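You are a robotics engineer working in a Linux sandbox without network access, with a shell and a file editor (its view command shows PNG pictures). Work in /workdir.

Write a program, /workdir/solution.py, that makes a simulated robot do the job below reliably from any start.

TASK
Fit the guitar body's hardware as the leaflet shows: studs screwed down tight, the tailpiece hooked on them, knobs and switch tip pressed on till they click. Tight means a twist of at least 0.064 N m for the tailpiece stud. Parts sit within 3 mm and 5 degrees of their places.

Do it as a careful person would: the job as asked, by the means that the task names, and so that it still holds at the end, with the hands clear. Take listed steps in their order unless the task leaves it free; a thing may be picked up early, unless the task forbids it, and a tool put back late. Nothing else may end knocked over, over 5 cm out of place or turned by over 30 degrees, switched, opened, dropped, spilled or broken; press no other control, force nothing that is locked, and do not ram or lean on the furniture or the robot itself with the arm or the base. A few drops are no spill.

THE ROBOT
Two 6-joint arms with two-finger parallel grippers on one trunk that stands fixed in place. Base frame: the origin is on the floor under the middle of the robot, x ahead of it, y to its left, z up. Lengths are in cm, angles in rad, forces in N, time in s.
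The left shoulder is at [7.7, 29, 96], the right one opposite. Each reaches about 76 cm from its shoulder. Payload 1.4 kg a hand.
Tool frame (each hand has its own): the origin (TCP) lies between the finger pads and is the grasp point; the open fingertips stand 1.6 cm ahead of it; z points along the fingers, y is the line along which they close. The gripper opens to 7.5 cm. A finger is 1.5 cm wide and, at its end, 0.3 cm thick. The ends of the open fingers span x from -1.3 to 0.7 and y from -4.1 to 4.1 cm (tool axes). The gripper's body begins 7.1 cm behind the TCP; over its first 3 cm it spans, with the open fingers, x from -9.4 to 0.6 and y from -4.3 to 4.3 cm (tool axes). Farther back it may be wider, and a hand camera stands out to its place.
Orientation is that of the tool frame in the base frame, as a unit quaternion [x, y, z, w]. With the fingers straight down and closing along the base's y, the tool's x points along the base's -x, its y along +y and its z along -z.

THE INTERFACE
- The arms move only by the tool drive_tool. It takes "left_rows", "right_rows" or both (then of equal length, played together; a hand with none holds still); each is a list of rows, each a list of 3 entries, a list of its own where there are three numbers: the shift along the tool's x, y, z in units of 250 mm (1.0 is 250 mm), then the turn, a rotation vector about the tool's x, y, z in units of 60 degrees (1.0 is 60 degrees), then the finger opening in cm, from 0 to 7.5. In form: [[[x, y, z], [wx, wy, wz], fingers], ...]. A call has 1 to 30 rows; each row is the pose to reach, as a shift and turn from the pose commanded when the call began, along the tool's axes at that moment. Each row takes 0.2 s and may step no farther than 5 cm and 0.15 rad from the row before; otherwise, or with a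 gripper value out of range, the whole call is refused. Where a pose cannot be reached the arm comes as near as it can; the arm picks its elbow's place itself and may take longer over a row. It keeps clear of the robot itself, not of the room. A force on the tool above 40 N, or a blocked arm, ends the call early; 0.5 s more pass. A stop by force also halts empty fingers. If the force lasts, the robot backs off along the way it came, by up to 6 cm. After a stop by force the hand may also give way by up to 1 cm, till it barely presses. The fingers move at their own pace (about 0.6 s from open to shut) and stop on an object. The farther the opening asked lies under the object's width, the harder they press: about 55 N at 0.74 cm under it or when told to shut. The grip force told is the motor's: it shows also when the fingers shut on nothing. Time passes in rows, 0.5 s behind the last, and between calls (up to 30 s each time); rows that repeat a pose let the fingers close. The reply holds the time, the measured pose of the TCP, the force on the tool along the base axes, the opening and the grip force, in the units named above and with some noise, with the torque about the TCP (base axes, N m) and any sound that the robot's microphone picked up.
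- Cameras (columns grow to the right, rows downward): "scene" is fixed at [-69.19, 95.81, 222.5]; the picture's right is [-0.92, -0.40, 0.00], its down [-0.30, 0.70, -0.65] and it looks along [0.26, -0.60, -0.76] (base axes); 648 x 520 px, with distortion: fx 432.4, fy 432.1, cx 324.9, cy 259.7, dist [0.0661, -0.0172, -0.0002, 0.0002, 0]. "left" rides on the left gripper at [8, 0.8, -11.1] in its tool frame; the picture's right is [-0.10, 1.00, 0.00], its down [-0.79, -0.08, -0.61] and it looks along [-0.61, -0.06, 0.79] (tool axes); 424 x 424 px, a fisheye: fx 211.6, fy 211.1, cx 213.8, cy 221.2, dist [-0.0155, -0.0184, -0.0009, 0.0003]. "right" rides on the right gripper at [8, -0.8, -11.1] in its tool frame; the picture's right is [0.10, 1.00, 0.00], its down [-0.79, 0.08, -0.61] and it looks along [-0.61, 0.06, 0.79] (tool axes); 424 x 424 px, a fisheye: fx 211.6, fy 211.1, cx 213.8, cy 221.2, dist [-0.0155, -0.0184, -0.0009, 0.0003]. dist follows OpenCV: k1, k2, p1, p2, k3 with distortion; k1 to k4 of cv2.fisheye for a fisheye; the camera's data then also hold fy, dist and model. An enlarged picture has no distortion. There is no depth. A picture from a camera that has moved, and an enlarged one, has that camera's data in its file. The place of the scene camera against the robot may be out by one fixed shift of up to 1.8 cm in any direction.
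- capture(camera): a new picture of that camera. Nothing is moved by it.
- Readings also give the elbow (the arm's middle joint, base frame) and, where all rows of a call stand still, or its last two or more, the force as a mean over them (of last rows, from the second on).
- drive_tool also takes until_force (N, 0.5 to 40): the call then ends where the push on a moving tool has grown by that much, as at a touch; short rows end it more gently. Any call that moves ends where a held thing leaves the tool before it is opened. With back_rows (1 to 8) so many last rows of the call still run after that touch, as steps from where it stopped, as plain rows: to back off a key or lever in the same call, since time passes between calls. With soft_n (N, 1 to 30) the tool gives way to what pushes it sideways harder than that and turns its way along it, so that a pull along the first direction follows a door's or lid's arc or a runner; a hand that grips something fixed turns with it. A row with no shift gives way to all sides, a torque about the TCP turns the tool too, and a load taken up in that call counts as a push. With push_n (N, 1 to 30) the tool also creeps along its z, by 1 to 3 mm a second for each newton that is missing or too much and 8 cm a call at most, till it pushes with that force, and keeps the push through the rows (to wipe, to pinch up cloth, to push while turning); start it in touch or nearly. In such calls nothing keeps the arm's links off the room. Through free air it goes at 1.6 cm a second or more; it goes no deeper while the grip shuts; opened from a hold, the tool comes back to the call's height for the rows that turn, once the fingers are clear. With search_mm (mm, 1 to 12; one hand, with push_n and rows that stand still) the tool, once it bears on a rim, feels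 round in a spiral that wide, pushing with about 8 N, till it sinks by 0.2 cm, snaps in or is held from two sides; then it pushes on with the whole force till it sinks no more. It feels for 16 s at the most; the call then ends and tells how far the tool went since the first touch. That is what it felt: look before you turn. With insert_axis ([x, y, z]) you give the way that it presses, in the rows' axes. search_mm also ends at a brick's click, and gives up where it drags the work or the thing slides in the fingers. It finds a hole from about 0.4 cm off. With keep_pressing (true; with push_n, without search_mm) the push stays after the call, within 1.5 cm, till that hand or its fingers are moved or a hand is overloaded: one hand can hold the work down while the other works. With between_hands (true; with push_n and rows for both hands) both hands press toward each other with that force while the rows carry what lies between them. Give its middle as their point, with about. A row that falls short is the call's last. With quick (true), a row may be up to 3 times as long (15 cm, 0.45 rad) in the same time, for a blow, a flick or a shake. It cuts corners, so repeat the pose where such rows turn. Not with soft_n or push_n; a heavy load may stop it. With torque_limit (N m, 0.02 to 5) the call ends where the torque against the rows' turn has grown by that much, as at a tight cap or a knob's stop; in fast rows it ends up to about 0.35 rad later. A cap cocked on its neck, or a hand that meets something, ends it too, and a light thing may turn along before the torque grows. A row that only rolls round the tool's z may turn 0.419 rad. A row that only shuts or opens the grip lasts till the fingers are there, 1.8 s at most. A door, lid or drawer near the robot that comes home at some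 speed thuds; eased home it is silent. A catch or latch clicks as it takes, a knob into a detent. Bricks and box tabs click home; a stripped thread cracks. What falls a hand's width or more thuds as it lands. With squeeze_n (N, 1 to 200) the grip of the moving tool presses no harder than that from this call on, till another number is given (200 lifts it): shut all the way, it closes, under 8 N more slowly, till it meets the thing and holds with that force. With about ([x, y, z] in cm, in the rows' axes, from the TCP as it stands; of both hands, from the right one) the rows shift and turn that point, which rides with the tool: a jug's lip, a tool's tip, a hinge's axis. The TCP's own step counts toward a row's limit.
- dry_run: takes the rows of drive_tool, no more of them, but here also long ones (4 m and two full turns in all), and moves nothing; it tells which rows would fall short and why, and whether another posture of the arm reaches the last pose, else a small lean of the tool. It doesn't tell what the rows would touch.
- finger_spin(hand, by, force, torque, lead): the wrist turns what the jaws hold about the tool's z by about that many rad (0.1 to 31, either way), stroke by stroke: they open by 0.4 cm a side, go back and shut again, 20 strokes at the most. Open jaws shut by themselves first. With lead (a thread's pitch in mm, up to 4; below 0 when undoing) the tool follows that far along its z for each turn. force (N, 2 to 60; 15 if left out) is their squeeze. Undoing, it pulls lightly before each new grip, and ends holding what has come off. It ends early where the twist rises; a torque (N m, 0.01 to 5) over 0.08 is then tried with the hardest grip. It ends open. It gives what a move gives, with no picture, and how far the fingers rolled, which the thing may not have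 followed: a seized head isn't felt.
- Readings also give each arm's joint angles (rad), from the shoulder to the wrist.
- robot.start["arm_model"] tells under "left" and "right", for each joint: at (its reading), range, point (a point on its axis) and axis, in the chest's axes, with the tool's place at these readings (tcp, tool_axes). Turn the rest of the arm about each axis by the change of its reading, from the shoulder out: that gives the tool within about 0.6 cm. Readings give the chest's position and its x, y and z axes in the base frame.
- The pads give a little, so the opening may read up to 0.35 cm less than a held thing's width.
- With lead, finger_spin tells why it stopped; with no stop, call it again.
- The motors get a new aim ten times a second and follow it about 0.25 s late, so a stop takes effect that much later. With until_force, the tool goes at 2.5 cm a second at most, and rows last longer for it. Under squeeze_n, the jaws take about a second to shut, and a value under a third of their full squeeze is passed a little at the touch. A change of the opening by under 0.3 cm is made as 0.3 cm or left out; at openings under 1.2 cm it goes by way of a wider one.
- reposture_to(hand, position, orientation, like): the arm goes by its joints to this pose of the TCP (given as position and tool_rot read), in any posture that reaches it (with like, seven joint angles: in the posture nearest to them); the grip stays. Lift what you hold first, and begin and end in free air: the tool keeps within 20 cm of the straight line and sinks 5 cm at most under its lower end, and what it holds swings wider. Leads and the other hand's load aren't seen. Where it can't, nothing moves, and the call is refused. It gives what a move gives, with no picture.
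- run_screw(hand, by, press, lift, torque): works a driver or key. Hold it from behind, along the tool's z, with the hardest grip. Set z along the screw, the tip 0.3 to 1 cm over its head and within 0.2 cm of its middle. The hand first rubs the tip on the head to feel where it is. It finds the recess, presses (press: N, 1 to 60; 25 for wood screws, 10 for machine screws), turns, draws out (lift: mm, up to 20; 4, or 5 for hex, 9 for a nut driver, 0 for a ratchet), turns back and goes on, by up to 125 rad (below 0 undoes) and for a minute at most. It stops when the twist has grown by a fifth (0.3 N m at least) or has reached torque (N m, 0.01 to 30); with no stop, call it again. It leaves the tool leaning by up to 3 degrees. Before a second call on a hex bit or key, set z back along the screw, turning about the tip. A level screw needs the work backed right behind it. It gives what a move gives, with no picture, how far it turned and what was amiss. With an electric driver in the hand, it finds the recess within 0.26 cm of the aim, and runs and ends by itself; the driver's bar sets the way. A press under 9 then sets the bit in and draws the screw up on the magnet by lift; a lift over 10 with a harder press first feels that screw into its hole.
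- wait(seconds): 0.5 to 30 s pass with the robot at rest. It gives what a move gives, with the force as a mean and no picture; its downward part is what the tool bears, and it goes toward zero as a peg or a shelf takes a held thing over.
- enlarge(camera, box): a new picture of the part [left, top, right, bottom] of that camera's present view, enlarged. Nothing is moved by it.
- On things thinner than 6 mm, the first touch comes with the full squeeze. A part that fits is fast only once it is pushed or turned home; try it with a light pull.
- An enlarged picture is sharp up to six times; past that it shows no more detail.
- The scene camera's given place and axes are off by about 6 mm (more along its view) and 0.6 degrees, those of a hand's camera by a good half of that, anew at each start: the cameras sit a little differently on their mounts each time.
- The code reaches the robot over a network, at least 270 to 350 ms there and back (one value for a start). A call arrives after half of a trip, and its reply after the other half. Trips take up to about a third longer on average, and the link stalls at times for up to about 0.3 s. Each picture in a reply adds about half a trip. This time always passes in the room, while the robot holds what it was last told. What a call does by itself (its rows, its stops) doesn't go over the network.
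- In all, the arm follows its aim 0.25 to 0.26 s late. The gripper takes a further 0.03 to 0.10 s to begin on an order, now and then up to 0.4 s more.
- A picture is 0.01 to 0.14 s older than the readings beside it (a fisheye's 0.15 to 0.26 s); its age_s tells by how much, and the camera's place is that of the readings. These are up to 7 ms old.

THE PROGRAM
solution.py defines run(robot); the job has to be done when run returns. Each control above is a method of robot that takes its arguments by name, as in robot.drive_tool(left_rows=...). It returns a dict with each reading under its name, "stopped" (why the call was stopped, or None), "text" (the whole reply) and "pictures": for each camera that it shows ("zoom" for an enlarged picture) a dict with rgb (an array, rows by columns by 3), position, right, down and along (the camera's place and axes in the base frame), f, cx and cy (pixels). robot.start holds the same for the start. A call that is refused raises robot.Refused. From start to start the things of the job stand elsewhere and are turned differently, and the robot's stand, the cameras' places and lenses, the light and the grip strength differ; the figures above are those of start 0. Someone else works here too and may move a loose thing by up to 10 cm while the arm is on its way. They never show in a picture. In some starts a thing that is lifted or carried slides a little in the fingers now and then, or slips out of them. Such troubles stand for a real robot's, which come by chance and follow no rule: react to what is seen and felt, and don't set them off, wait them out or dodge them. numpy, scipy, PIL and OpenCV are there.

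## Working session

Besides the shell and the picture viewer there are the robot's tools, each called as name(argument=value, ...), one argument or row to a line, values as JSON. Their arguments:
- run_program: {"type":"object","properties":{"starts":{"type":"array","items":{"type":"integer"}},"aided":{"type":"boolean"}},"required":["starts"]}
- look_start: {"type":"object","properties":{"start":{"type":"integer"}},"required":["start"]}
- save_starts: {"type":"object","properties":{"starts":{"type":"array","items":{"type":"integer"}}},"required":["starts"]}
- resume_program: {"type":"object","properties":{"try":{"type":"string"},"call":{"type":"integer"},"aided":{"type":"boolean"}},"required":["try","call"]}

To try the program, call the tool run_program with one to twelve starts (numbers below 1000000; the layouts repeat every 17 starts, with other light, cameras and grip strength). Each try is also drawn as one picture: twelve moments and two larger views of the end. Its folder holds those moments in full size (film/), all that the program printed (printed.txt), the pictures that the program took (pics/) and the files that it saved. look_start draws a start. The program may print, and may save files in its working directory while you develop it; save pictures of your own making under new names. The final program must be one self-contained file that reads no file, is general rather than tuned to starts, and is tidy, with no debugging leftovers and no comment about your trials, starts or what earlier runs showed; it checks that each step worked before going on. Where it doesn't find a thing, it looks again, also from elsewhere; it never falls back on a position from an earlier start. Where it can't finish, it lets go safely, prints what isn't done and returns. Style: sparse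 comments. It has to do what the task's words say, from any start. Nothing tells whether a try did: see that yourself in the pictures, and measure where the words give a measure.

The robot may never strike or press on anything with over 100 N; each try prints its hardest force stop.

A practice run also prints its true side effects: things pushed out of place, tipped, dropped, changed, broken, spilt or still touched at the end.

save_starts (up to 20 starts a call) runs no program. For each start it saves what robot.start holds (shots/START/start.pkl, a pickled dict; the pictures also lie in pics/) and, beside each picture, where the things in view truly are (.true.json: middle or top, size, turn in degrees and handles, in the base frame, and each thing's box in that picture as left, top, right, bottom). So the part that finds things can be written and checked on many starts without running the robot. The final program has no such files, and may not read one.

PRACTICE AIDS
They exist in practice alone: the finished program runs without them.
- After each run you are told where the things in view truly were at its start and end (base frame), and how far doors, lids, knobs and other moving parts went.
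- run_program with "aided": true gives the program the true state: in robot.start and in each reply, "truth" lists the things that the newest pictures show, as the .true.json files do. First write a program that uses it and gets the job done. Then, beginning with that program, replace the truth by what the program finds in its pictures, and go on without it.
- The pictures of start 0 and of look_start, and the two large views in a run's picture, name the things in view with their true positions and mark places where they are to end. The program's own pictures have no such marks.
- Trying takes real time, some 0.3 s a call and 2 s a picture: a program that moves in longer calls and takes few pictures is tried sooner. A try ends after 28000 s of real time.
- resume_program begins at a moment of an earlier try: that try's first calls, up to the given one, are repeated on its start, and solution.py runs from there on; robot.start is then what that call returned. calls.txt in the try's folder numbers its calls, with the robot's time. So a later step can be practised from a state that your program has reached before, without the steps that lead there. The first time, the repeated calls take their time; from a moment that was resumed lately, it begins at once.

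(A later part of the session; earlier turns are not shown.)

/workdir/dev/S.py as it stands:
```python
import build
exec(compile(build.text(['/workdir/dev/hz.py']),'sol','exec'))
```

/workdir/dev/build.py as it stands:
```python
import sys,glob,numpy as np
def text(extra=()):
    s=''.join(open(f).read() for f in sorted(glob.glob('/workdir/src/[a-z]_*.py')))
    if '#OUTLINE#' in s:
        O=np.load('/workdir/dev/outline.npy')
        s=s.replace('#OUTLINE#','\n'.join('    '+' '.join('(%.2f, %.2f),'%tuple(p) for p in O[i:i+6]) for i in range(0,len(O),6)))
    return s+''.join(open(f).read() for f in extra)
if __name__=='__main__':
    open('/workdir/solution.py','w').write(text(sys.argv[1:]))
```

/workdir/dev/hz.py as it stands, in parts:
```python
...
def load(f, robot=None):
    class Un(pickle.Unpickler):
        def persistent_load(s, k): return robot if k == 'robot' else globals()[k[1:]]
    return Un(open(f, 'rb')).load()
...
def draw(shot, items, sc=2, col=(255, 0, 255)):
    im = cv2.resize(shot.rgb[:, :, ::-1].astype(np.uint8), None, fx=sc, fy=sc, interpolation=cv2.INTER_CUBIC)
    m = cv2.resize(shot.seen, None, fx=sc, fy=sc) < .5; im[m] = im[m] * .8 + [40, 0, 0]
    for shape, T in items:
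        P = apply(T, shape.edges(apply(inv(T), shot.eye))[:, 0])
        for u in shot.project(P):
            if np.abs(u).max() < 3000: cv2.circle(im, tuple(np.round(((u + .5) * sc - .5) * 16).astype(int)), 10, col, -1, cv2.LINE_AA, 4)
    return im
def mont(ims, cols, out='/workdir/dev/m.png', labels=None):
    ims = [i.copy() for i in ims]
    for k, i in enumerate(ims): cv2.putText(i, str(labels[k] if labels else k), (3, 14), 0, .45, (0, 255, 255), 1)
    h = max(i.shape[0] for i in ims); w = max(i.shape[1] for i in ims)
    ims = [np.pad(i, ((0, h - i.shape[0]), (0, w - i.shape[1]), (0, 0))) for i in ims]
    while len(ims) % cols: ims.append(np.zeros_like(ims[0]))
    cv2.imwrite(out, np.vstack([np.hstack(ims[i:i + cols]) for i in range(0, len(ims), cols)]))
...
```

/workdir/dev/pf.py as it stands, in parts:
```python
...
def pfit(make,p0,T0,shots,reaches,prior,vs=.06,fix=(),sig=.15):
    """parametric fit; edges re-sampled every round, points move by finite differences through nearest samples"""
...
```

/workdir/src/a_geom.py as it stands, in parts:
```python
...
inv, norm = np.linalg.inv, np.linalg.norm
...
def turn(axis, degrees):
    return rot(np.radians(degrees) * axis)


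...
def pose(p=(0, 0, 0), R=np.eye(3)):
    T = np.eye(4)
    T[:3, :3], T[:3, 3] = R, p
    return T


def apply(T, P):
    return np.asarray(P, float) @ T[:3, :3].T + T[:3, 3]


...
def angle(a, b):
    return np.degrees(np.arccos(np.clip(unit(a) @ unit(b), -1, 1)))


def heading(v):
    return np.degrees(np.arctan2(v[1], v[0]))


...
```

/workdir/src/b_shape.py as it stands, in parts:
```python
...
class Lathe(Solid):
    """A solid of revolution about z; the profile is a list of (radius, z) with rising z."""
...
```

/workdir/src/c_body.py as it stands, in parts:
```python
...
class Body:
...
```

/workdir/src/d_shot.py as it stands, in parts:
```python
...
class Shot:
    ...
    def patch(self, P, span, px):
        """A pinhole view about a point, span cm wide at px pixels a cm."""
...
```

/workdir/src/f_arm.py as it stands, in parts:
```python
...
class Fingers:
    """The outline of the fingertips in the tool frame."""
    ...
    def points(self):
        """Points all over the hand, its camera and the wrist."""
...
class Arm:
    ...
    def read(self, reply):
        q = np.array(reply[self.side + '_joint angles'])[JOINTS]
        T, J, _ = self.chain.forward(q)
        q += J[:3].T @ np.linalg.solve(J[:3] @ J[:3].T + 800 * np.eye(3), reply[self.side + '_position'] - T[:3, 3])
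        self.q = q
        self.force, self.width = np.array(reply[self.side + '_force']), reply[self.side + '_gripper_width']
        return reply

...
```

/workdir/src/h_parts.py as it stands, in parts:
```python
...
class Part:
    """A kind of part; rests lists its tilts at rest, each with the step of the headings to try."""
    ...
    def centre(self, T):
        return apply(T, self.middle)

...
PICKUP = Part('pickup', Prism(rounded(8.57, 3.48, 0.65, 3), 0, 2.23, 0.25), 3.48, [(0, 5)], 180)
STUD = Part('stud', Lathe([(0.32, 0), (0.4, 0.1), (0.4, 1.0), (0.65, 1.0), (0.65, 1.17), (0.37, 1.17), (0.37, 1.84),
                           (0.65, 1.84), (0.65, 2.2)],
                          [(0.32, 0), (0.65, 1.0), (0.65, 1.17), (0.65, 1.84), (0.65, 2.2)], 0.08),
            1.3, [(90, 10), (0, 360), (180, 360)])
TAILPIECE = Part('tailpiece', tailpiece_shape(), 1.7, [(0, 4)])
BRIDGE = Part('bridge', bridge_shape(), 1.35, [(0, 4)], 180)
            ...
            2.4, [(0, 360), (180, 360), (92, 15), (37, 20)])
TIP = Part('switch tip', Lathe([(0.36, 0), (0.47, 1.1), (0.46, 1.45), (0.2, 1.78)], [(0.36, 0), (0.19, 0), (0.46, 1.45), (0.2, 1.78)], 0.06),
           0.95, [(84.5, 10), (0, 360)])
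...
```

View /workdir/runs/031_start1/show0.png

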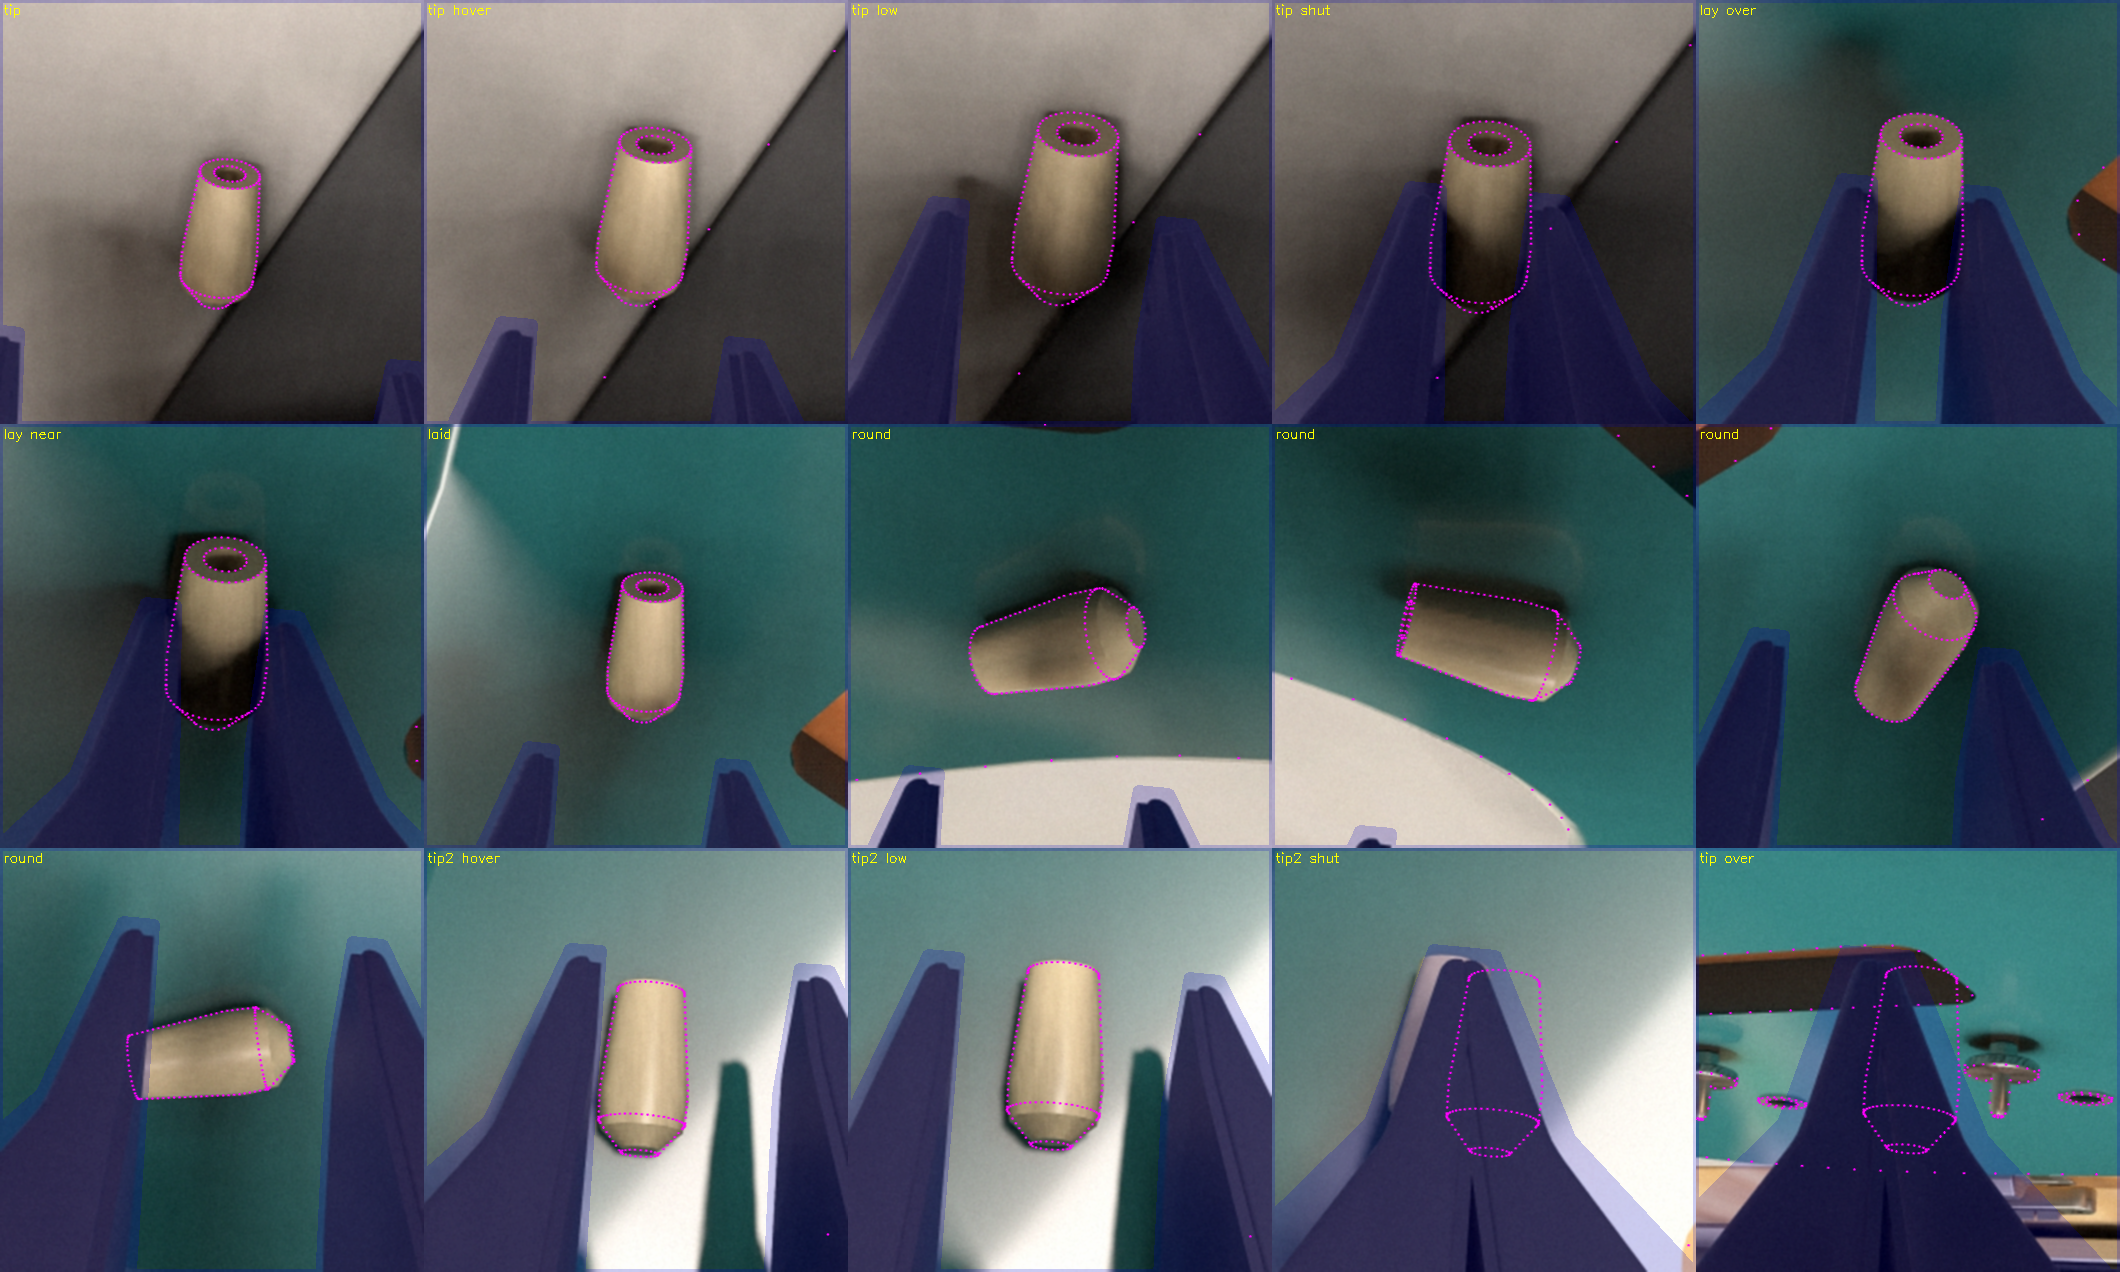

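```bash
cd /workdir/dev && cat > t5.py <<'EOF'
from pf import *
body=Body(); ims=[]
V=load('/workdir/runs/031_start1/views.pkl')
def tip(r0,r1,r2,z2,r3,z3,rh): return Lathe([(r0, 0), (r1, .9),(r2, z2), (r3, z3)], [(r0, 0), (rh, 0), (r2, z2),(r3,z3)], 0.04)
L=[(s[1],T) for tag,s,name,T,tool,w in V if tag in('laid','round','tip2 hover','tip2 low')]
Sh,T=pfit(tip,dict(r0=.36,r1=.45,r2=.47,z2=1.5,r3=.2,z3=1.78,rh=.19),L[0][1],[l[0] for l in L],[.1,.06,.04,.03,.03,.02],[.2,.2,.05,3e-2,3e-2,1e-1],vs=.03); print(apply(T,Sh.points)[:,2].min(),angle(T[:3,2],Z))
for x,_ in L: ims.append(draw(x.patch(TIP.centre(T),2.8,130),[(Sh,T)],1))
def stud(r0,r,z1,R,z2,rn,z3,z4): return Lathe([(r0, 0), (r, 0.1), (r, z1), (R, z1), (R, z2), (rn, z2), (rn, z3),(R, z3), (R, z4)],[(r0, 0), (R, z1), (R, z2), (R, z3), (R, z4)], 0.05)
for f in ('018','021','022'):
    try: V=load('/workdir/runs/%s_start1/views.pkl'%f)
    except Exception: continue
    print(f,[(v[0],v[3][:3,3].round(1).tolist()) for v in V if 'stud' in v[2]])
mont(ims,4)
EOF
python3 t5.py; python3 - <<'EOF'
import json,glob,numpy as np
for k in range(17):
    T={}
    for f in glob.glob('/workdir/shots/%d/pics/*.true.json'%k):
        d=json.load(open(f)); d=d if isinstance(d,list) else d.get('things',[])
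        for t in d:
            if 'centre' in t: T[(t['name'],tuple(t['centre']))]=t
    B=np.array([t['centre'] for t in T.values() if t['name']=='guitar body'][0])
    print(k,B[:2],' '.join('%s(%.0f,%.0f,%.0f)'%(t['name'][:9],*(np.array(t['centre'])-B)[:2],t['yaw']) for t in T.values() if t['name'] in('leaflet','knob board','parts board','bass ukulele neck')))
EOF
```

```text
{'r0': 0.361, 'r1': 0.458, 'r2': 0.447, 'z2': 1.561, 'r3': 0.202, 'z3': 1.766, 'rh': 0.191} sd [0.001 0.001 0.001 0.002 0.001 0.002 0.003]
pose [ 7.474 -8.646  0.43 ] [-0.006 -0.025  0.031 -0.825 -0.604  0.067] support 0.68 shifts [[-0.02, -0.0, -0.01], [-0.01, 0.01, -0.01], [-0.01, 0.01, 0.0], [0.01, -0.01, -0.02], [0.01, -0.02, -0.02], [0.01, 0.0, 0.03], [0.01, 0.02, 0.02]]
0.048506158877802075 85.7183922648935
018 [('lay over', [-2.9, 14.5, 2.5]), ('lay near', [-2.9, 14.2, 0.7]), ('laid', [-3.1, 14.5, 0.6]), ('tilt hover', [-3.2, 14.4, 0.6]), ('tilt low', [-3.2, 14.4, 0.6]), ('tilt shut', [-3.1, 14.4, 0.6]), ('ins over', [4.2, 9.0, 2.1]), ('ins near', [4.1, 8.8, 0.4]), ('in', [4.2, 8.8, -0.1]), ('open', [4.3, 8.7, -0.1]), ('free', [4.3, 8.7, -0.2])]
021 [('id', [-6.7, 36.2, -3.8]), ('pick hover', [-6.6, 36.2, -3.8])]
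022 [('id', [-6.7, 36.2, -3.8]), ('pick hover', [-6.6, 36.3, -3.8]), ('pick low', [-6.7, 36.3, -3.8]), ('pick shut', [-6.6, 36.4, -3.8]), ('lay over', [-2.8, 14.3, 2.7]), ('lay near', [-2.7, 14.1, 0.7]), ('laid', [-2.8, 14.2, 0.7]), ('tilt hover', [-2.8, 14.2, 0.7]), ('tilt low', [-2.7, 14.2, 0.7]), ('tilt shut', [-2.8, 14.3, 0.7]), ('ins over', [-4.2, 9.2, 2.0]), ('ins near', [-4.2, 8.8, 0.4]), ('free', [-4.0, 8.7, -0.2])]
0 [49.5  3. ] bass ukul(-10,-68,-90) knob boar(-10,-29,-99) parts boa(3,30,-89)
1 [34.5 -2. ] knob boar(-11,-27,-89) parts boa(0,29,-90) leaflet(35,6,-94)
2 [39.5 -2. ] knob boar(-8,-30,-90) parts boa(0,29,-90)
3 [34.5  3. ] knob boar(-8,-30,-90) parts boa(-3,28,-87) leaflet(34,-10,-82)
4 [39.5 13. ] bass ukul(-10,-68,-90) parts boa(-2,30,-89) knob boar(-10,-32,-104) leaflet(30,-7,-91)
5 [39.5  8. ] knob boar(-9,-29,-84) parts boa(1,28,-90)
6 [44.5 13. ] bass ukul(-10,-68,-90) parts boa(3,29,-90) knob boar(-8,-30,-90)
7 [49.5  3. ] bass ukul(-10,-68,-90) knob boar(-12,-33,-99) parts boa(0,29,-90)
8 [34.5 -7. ] knob boar(-11,-31,-83) parts boa(4,28,-90) leaflet(33,-4,-97)
9 [49.5  8. ] bass ukul(-10,-68,-90) knob boar(-11,-29,-62) parts boa(0,29,-90)
10 [39.5 13. ] bass ukul(-10,-68,-90) parts boa(0,28,-90) knob boar(-2,-29,-86) leaflet(33,-6,-90)
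11 [34.5  8. ] bass ukul(-10,-68,-90) knob boar(-8,-27,-91) parts boa(0,29,-90)
12 [49.5  3. ] knob boar(-10,-28,-86) parts boa(0,29,-90)
13 [34.5 13. ] knob boar(-5,-31,-82) parts boa(-0,28,-88) leaflet(32,7,-89)
14 [44.5 -2. ] bass ukul(-10,-68,-90) knob boar(-6,-28,-79) parts boa(0,29,-90)
15 [44.5 13. ] bass ukul(-10,-68,-90) knob boar(-8,-30,-90) parts boa(0,29,-90)
16 [39.5  3. ] bass ukul(-10,-68,-90) knob boar(-10,-34,-119) parts boa(-0,28,-89) leaflet(28,14,-92)
```

View /workdir/dev/m.png

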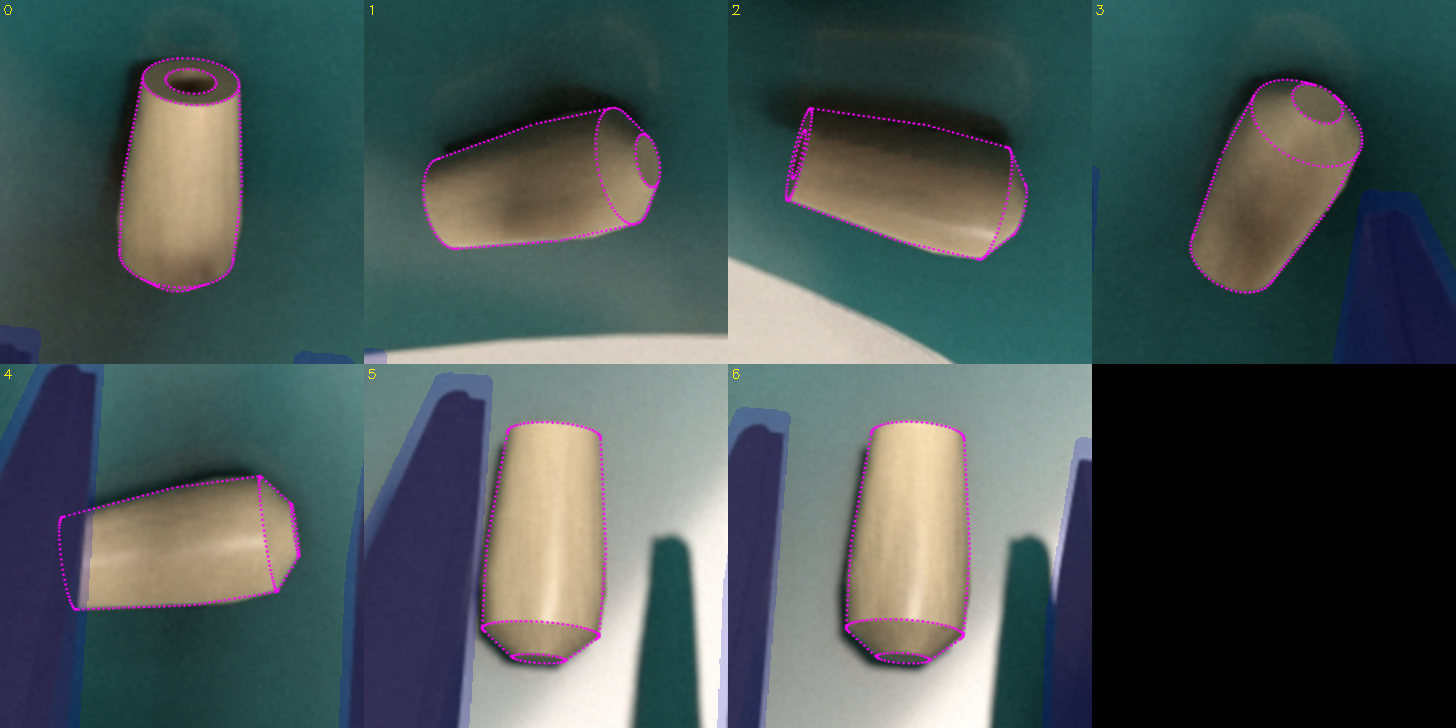

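```bash
cd /workdir/dev && cat > t5.py <<'EOF'
from pf import *
body=Body(); ims=[]
V=load('/workdir/runs/031_start1/views.pkl')
def tip(r0,r1,r2,z2,r3,z3,rh): return Lathe([(r0, 0), (r1, 1.22),(r2, z2), (r3, z3)], [(r0, 0), (rh, 0), (r2, z2),(r3,z3)], 0.04)
L=[(s[1],T) for tag,s,name,T,tool,w in V if tag in('laid','round','tip2 hover','tip2 low')]
T0=pose([7.48,-8.65,.362],turn(Z,125.4)@turn(Y,84.5))
Sh,T=pfit(tip,dict(r0=.36,r1=.48,r2=.45,z2=1.57,r3=.2,z3=1.78,rh=.19),T0,[l[0] for l in L],[.1,.06,.04,.03,.03,.02],[.2,.2,.005,1e-2,1e-2,1e-1],vs=.03); print(apply(T,Sh.points)[:,2].min(),angle(T[:3,2],Z))
for x,_ in L[:4]: ims.append(draw(x.patch(TIP.centre(T),2.8,130),[(Sh,T)],1))
def stud(r0,r,z1,R,z2,rn,z3,z4): return Lathe([(r0, 0), (r, 0.1), (r, z1), (R, z1), (R, z2), (rn, z2), (rn, z3),(R, z3), (R, z4)],[(r0, 0), (R, z1), (R, z2), (R, z3), (R, z4)], 0.05)
for f in ('018','022'):
    V=load('/workdir/runs/%s_start1/views.pkl'%f)
    L=[(s[1],T) for tag,s,name,T,tool,w in V if tag in('laid','tilt hover','tilt low')]
    T0=L[-1][1]; T0=pose([*T0[:2,3],.65],turn(Z,heading(T0[:3,2]))@turn(Y,90))
    Sh,T=pfit(stud,dict(r0=.32,r=.4,z1=1.,R=.65,z2=1.17,rn=.37,z3=1.84,z4=2.2),T0,[l[0] for l in L],[.1,.06,.04,.03,.03,.02],[.2,.2,.005,1e-3,1e-3,1e-1],vs=.03)
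    for x,_ in L: ims.append(draw(x.patch(STUD.centre(T),3,122),[(Sh,T)],1))
mont(ims,5)
EOF
python3 t5.py
```

```text
{'r0': 0.365, 'r1': 0.487, 'r2': 0.445, 'z2': 1.568, 'r3': 0.202, 'z3': 1.773, 'rh': 0.192} sd [0.001 0.001 0.001 0.002 0.001 0.002 0.003]
pose [ 7.488 -8.643  0.365] [ 0.008  0.007  0.003 -0.845 -0.611  0.315] support 0.77 shifts [[0.01, -0.03, -0.02], [-0.03, 0.01, -0.04], [-0.03, -0.02, -0.04], [0.0, 0.01, -0.05], [0.01, -0.02, -0.04], [0.02, 0.02, 0.04], [0.02, 0.04, 0.03]]
-0.01614947925414889 85.54281504192899
{'r0': 0.297, 'r': 0.392, 'z1': 1.044, 'R': 0.649, 'z2': 1.176, 'rn': 0.382, 'z3': 1.864, 'z4': 2.226} sd [0.002 0.001 0.002 0.001 0.002 0.001 0.003 0.003]
pose [-3.193 14.407  0.65 ] [-0.029 -0.026  0.    -0.071  0.068  0.068] support 0.53 shifts [[0.01, 0.02, -0.09], [0.01, -0.01, 0.06], [-0.02, -0.01, 0.03]]
{'r0': 0.285, 'r': 0.379, 'z1': 1.042, 'R': 0.645, 'z2': 1.174, 'rn': 0.379, 'z3': 1.858, 'z4': 2.217} sd [0.004 0.001 0.002 0.001 0.002 0.001 0.003 0.003]
pose [-2.773 14.207  0.65 ] [-0.044 -0.011 -0.    -0.071  0.066  0.04 ] support 0.52 shifts [[0.01, -0.0, 0.01], [0.01, -0.01, 0.02], [-0.02, 0.01, -0.03]]
```

View /workdir/dev/m.png

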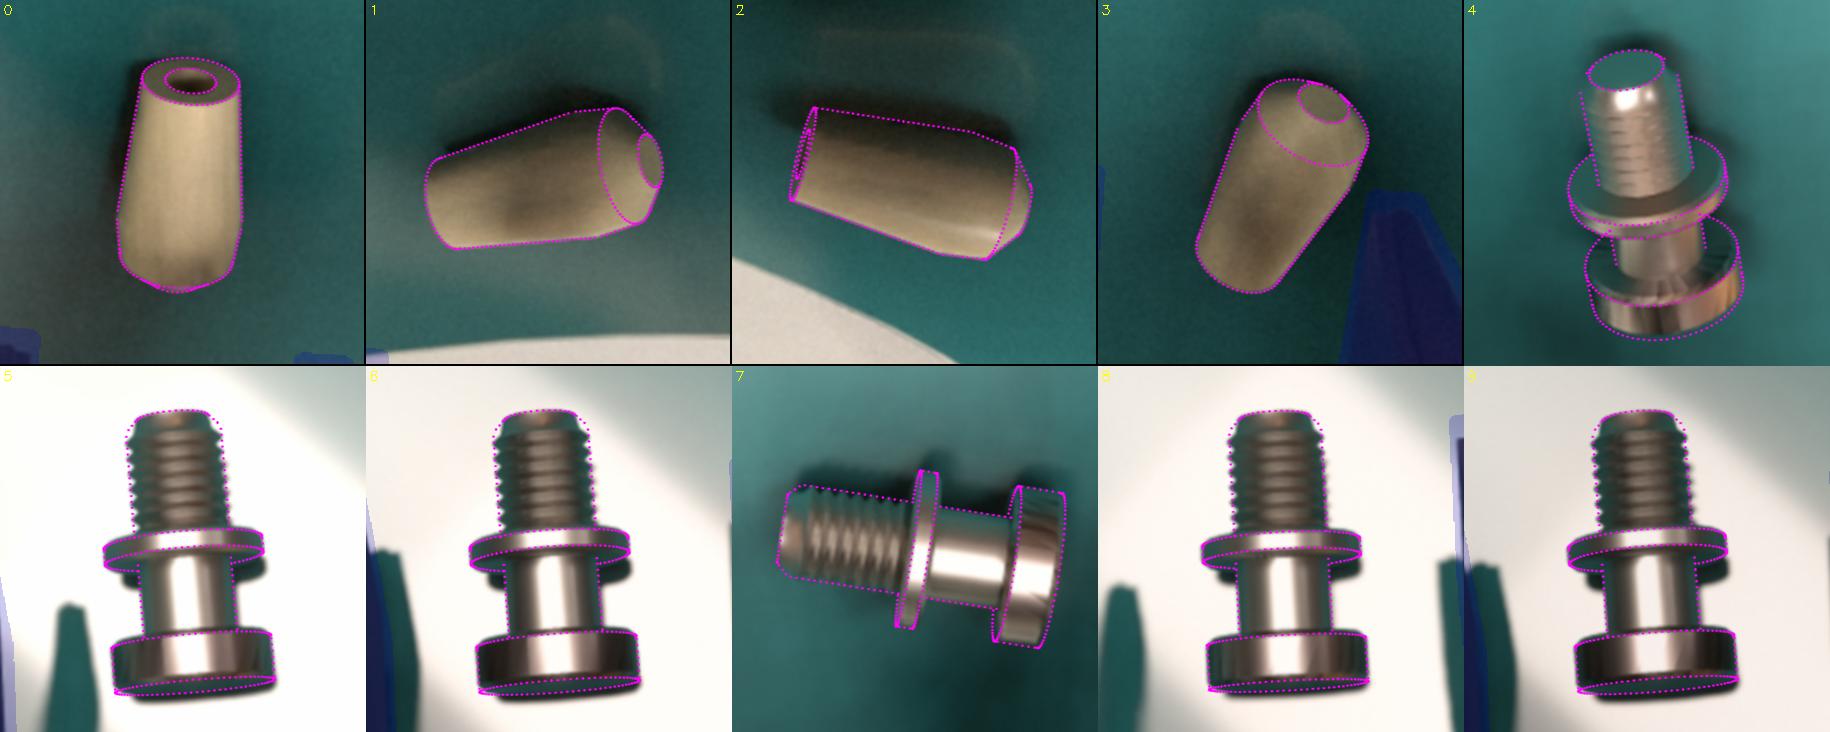

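```bash
cd /workdir && python3 - <<'EOF'
s=open('src/h_parts.py').read()
a=s.index("STUD = Part("); b=s.index("TAILPIECE = Part")
s=s[:a]+'''STUD = Part('stud', Lathe([(0.29, 0), (0.385, 0.1), (0.385, 1.04), (0.648, 1.04), (0.648, 1.175), (0.38, 1.175),
                           (0.38, 1.86), (0.648, 1.86), (0.648, 2.22)],
                          [(0.29, 0), (0.648, 1.04), (0.648, 1.175), (0.648, 1.86), (0.648, 2.22)], 0.08),
            1.3, [(90, 10), (0, 360), (180, 360)])
'''+s[b:]
s=s.replace("Lathe([(0.36, 0), (0.47, 1.1), (0.46, 1.45), (0.2, 1.78)], [(0.36, 0), (0.19, 0), (0.46, 1.45), (0.2, 1.78)], 0.06)","Lathe([(0.363, 0), (0.484, 1.22), (0.444, 1.566), (0.2, 1.772)],\n                              [(0.363, 0), (0.191, 0), (0.444, 1.566), (0.2, 1.772)], 0.06)")
open('src/h_parts.py','w').write(s)
EOF
cd dev && ls ../runs/*/dry.pkl && cat > t7.py <<'EOF'
from S import *
import re
out=load(__import__('glob').glob('/workdir/runs/*/dry.pkl')[0])
pts=Fingers(7.5).points()
def dist(P):
    x,y,z=np.moveaxis(P,-1,0)
    shelf=norm(np.maximum([x-15.3,abs(y)-40.6,abs(z-82)-2.5],0),axis=0)
    base=np.hypot(np.maximum(np.hypot(x-6,abs(y)-30)-4,0),np.maximum(z-102,0))
    return shelf.min(-1),base.min(-1)
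for side,y,yaw,tilt,z,Ts,room,text in out:
    m=re.search(r'row (\d+): ([^;]*); short by ([\d.]+)',text)
    if m and 'body' in m.group(2):
        k=int(m.group(1))-1; d=dist(apply(Ts[k],pts)); print(side,y,yaw,tilt,z,'x=%.0f'%Ts[k][0,3],'shelf %.1f base %.1f short %s'%(*d,m.group(3)))
EOF
python3 t7.py | awk '{print}' | head -70
```

```text
../runs/024_start1/dry.pkl
left 5 0 -45 75.5 x=27 shelf 1.0 base 11.2 short 0.7
left 5 0 -45 80 x=28 shelf 0.0 base 11.8 short 0.6
left 5 0 -45 85 x=20 shelf 1.2 base 8.2 short 0.7
left 5 0 -20 75.5 x=26 shelf 0.0 base 13.2 short 1.0
left 5 0 -20 80 x=22 shelf 1.5 base 11.1 short 0.5
left 5 0 -20 85 x=19 shelf 0.5 base 10.1 short 1.0
left 5 0 0 75.5 x=20 shelf 0.8 base 14.0 short 1.0
left 5 0 0 80 x=20 shelf 1.0 base 14.0 short 1.0
left 5 0 0 85 x=19 shelf 0.5 base 13.6 short 0.7
left 5 80 0 75.5 x=20 shelf 0.8 base 18.7 short 0.9
left 5 80 0 80 x=20 shelf 1.0 base 18.7 short 0.9
left 5 80 0 85 x=19 shelf 0.5 base 18.0 short 0.7
left 5 -80 0 75.5 x=26 shelf 1.6 base 22.7 short 0.5
left 5 -80 0 80 x=26 shelf 2.7 base 22.7 short 0.4
left 5 -80 0 85 x=21 shelf 1.0 base 19.3 short 0.5
left 30 0 -45 75.5 x=31 shelf 1.5 base 3.7 short 0.9
left 30 0 -45 80 x=32 shelf 0.0 base 4.7 short 0.4
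left 30 0 -45 85 x=25 shelf 1.9 base 0.0 short 1.1
left 30 0 -45 92 x=28 shelf 8.9 base 0.7 short 0.8
left 30 0 -20 75.5 x=29 shelf 0.5 base 4.3 short 1.3
left 30 0 -20 80 x=23 shelf 2.5 base 0.0 short 1.2
left 30 0 -20 85 x=25 shelf 7.5 base 0.3 short 1.0
left 30 0 -20 92 x=24 shelf 10.4 base 0.0 short 0.9
left 30 0 0 75.5 x=20 shelf 1.0 base 0.0 short 0.6
left 30 0 0 80 x=21 shelf 5.1 base 0.5 short 0.7
left 30 0 0 85 x=22 shelf 6.1 base 1.5 short 0.8
left 30 0 0 92 x=19 shelf 6.6 base 1.8 short 0.4
left 30 0 25 75.5 x=14 shelf 0.2 base 0.1 short 1.2
left 30 0 25 80 x=17 shelf 0.7 base 3.1 short 0.5
left 30 0 25 85 x=17 shelf 0.4 base 3.1 short 0.8
left 30 80 0 75.5 x=22 shelf 1.4 base 6.5 short 0.6
left 30 80 0 80 x=22 shelf 1.5 base 6.5 short 0.6
left 30 80 0 85 x=20 shelf 0.5 base 4.5 short 0.9
left 30 80 0 92 x=18 shelf 5.8 base 2.5 short 0.8
left 30 -80 0 75.5 x=22 shelf 1.4 base 6.5 short 0.8
left 30 -80 0 80 x=22 shelf 1.5 base 6.5 short 0.8
left 30 -80 0 85 x=20 shelf 0.5 base 4.5 short 0.9
left 30 -80 0 92 x=18 shelf 5.8 base 2.5 short 0.6
left 44 0 -45 75.5 x=23 shelf 0.2 base 6.5 short 1.1
left 44 0 -45 80 x=22 shelf 0.9 base 6.2 short 0.5
left 44 0 -45 85 x=17 shelf 1.0 base 5.2 short 1.0
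left 44 0 -20 75.5 x=19 shelf 0.2 base 7.5 short 0.7
left 44 0 -20 80 x=18 shelf 0.4 base 7.2 short 1.1
left 44 0 -20 85 x=17 shelf 1.1 base 6.8 short 0.4
left 44 0 0 75.5 x=16 shelf 0.0 base 7.5 short 1.1
left 44 0 0 80 x=16 shelf 0.0 base 7.5 short 1.1
left 44 0 0 85 x=16 shelf 0.0 base 7.5 short 1.1
left 44 0 25 75.5 x=14 shelf 0.2 base 8.0 short 1.2
left 44 0 25 80 x=17 shelf 0.7 base 9.5 short 0.4
left 44 0 25 85 x=17 shelf 0.4 base 9.5 short 0.8
left 44 80 0 75.5 x=16 shelf 1.0 base 3.0 short 0.4
left 44 80 0 80 x=12 shelf 2.1 base 0.4 short 0.9
left 44 80 0 85 x=13 shelf 2.5 base 0.9 short 1.1
left 44 -80 0 75.5 x=22 shelf 2.0 base 8.8 short 0.6
left 44 -80 0 80 x=22 shelf 2.0 base 8.8 short 0.6
left 44 -80 0 85 x=20 shelf 1.1 base 6.9 short 0.8
right -20 0 -45 75.5 x=31 shelf 1.5 base 6.7 short 0.9
right -20 0 -45 80 x=32 shelf 0.0 base 7.5 short 0.4
right -20 0 -45 85 x=25 shelf 1.9 base 3.7 short 1.0
right -20 0 -45 92 x=15 shelf 5.9 base 0.7 short 0.6
right -20 0 -20 75.5 x=29 shelf 0.5 base 7.2 short 1.2
right -20 0 -20 80 x=22 shelf 2.5 base 3.6 short 0.9
right -20 0 -20 85 x=17 shelf 1.1 base 3.2 short 0.4
right -20 0 -20 92 x=13 shelf 5.7 base 1.4 short 0.6
right -20 0 0 75.5 x=19 shelf 1.0 base 3.9 short 0.6
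right -20 0 0 80 x=16 shelf 0.0 base 3.5 short 1.1
right -20 0 0 85 x=16 shelf 0.0 base 3.5 short 1.1
right -20 0 0 92 x=11 shelf 5.8 base 2.3 short 1.0
right -20 0 25 75.5 x=15 shelf 1.1 base 5.1 short 0.4
right -20 0 25 80 x=17 shelf 0.7 base 6.3 short 0.5
```

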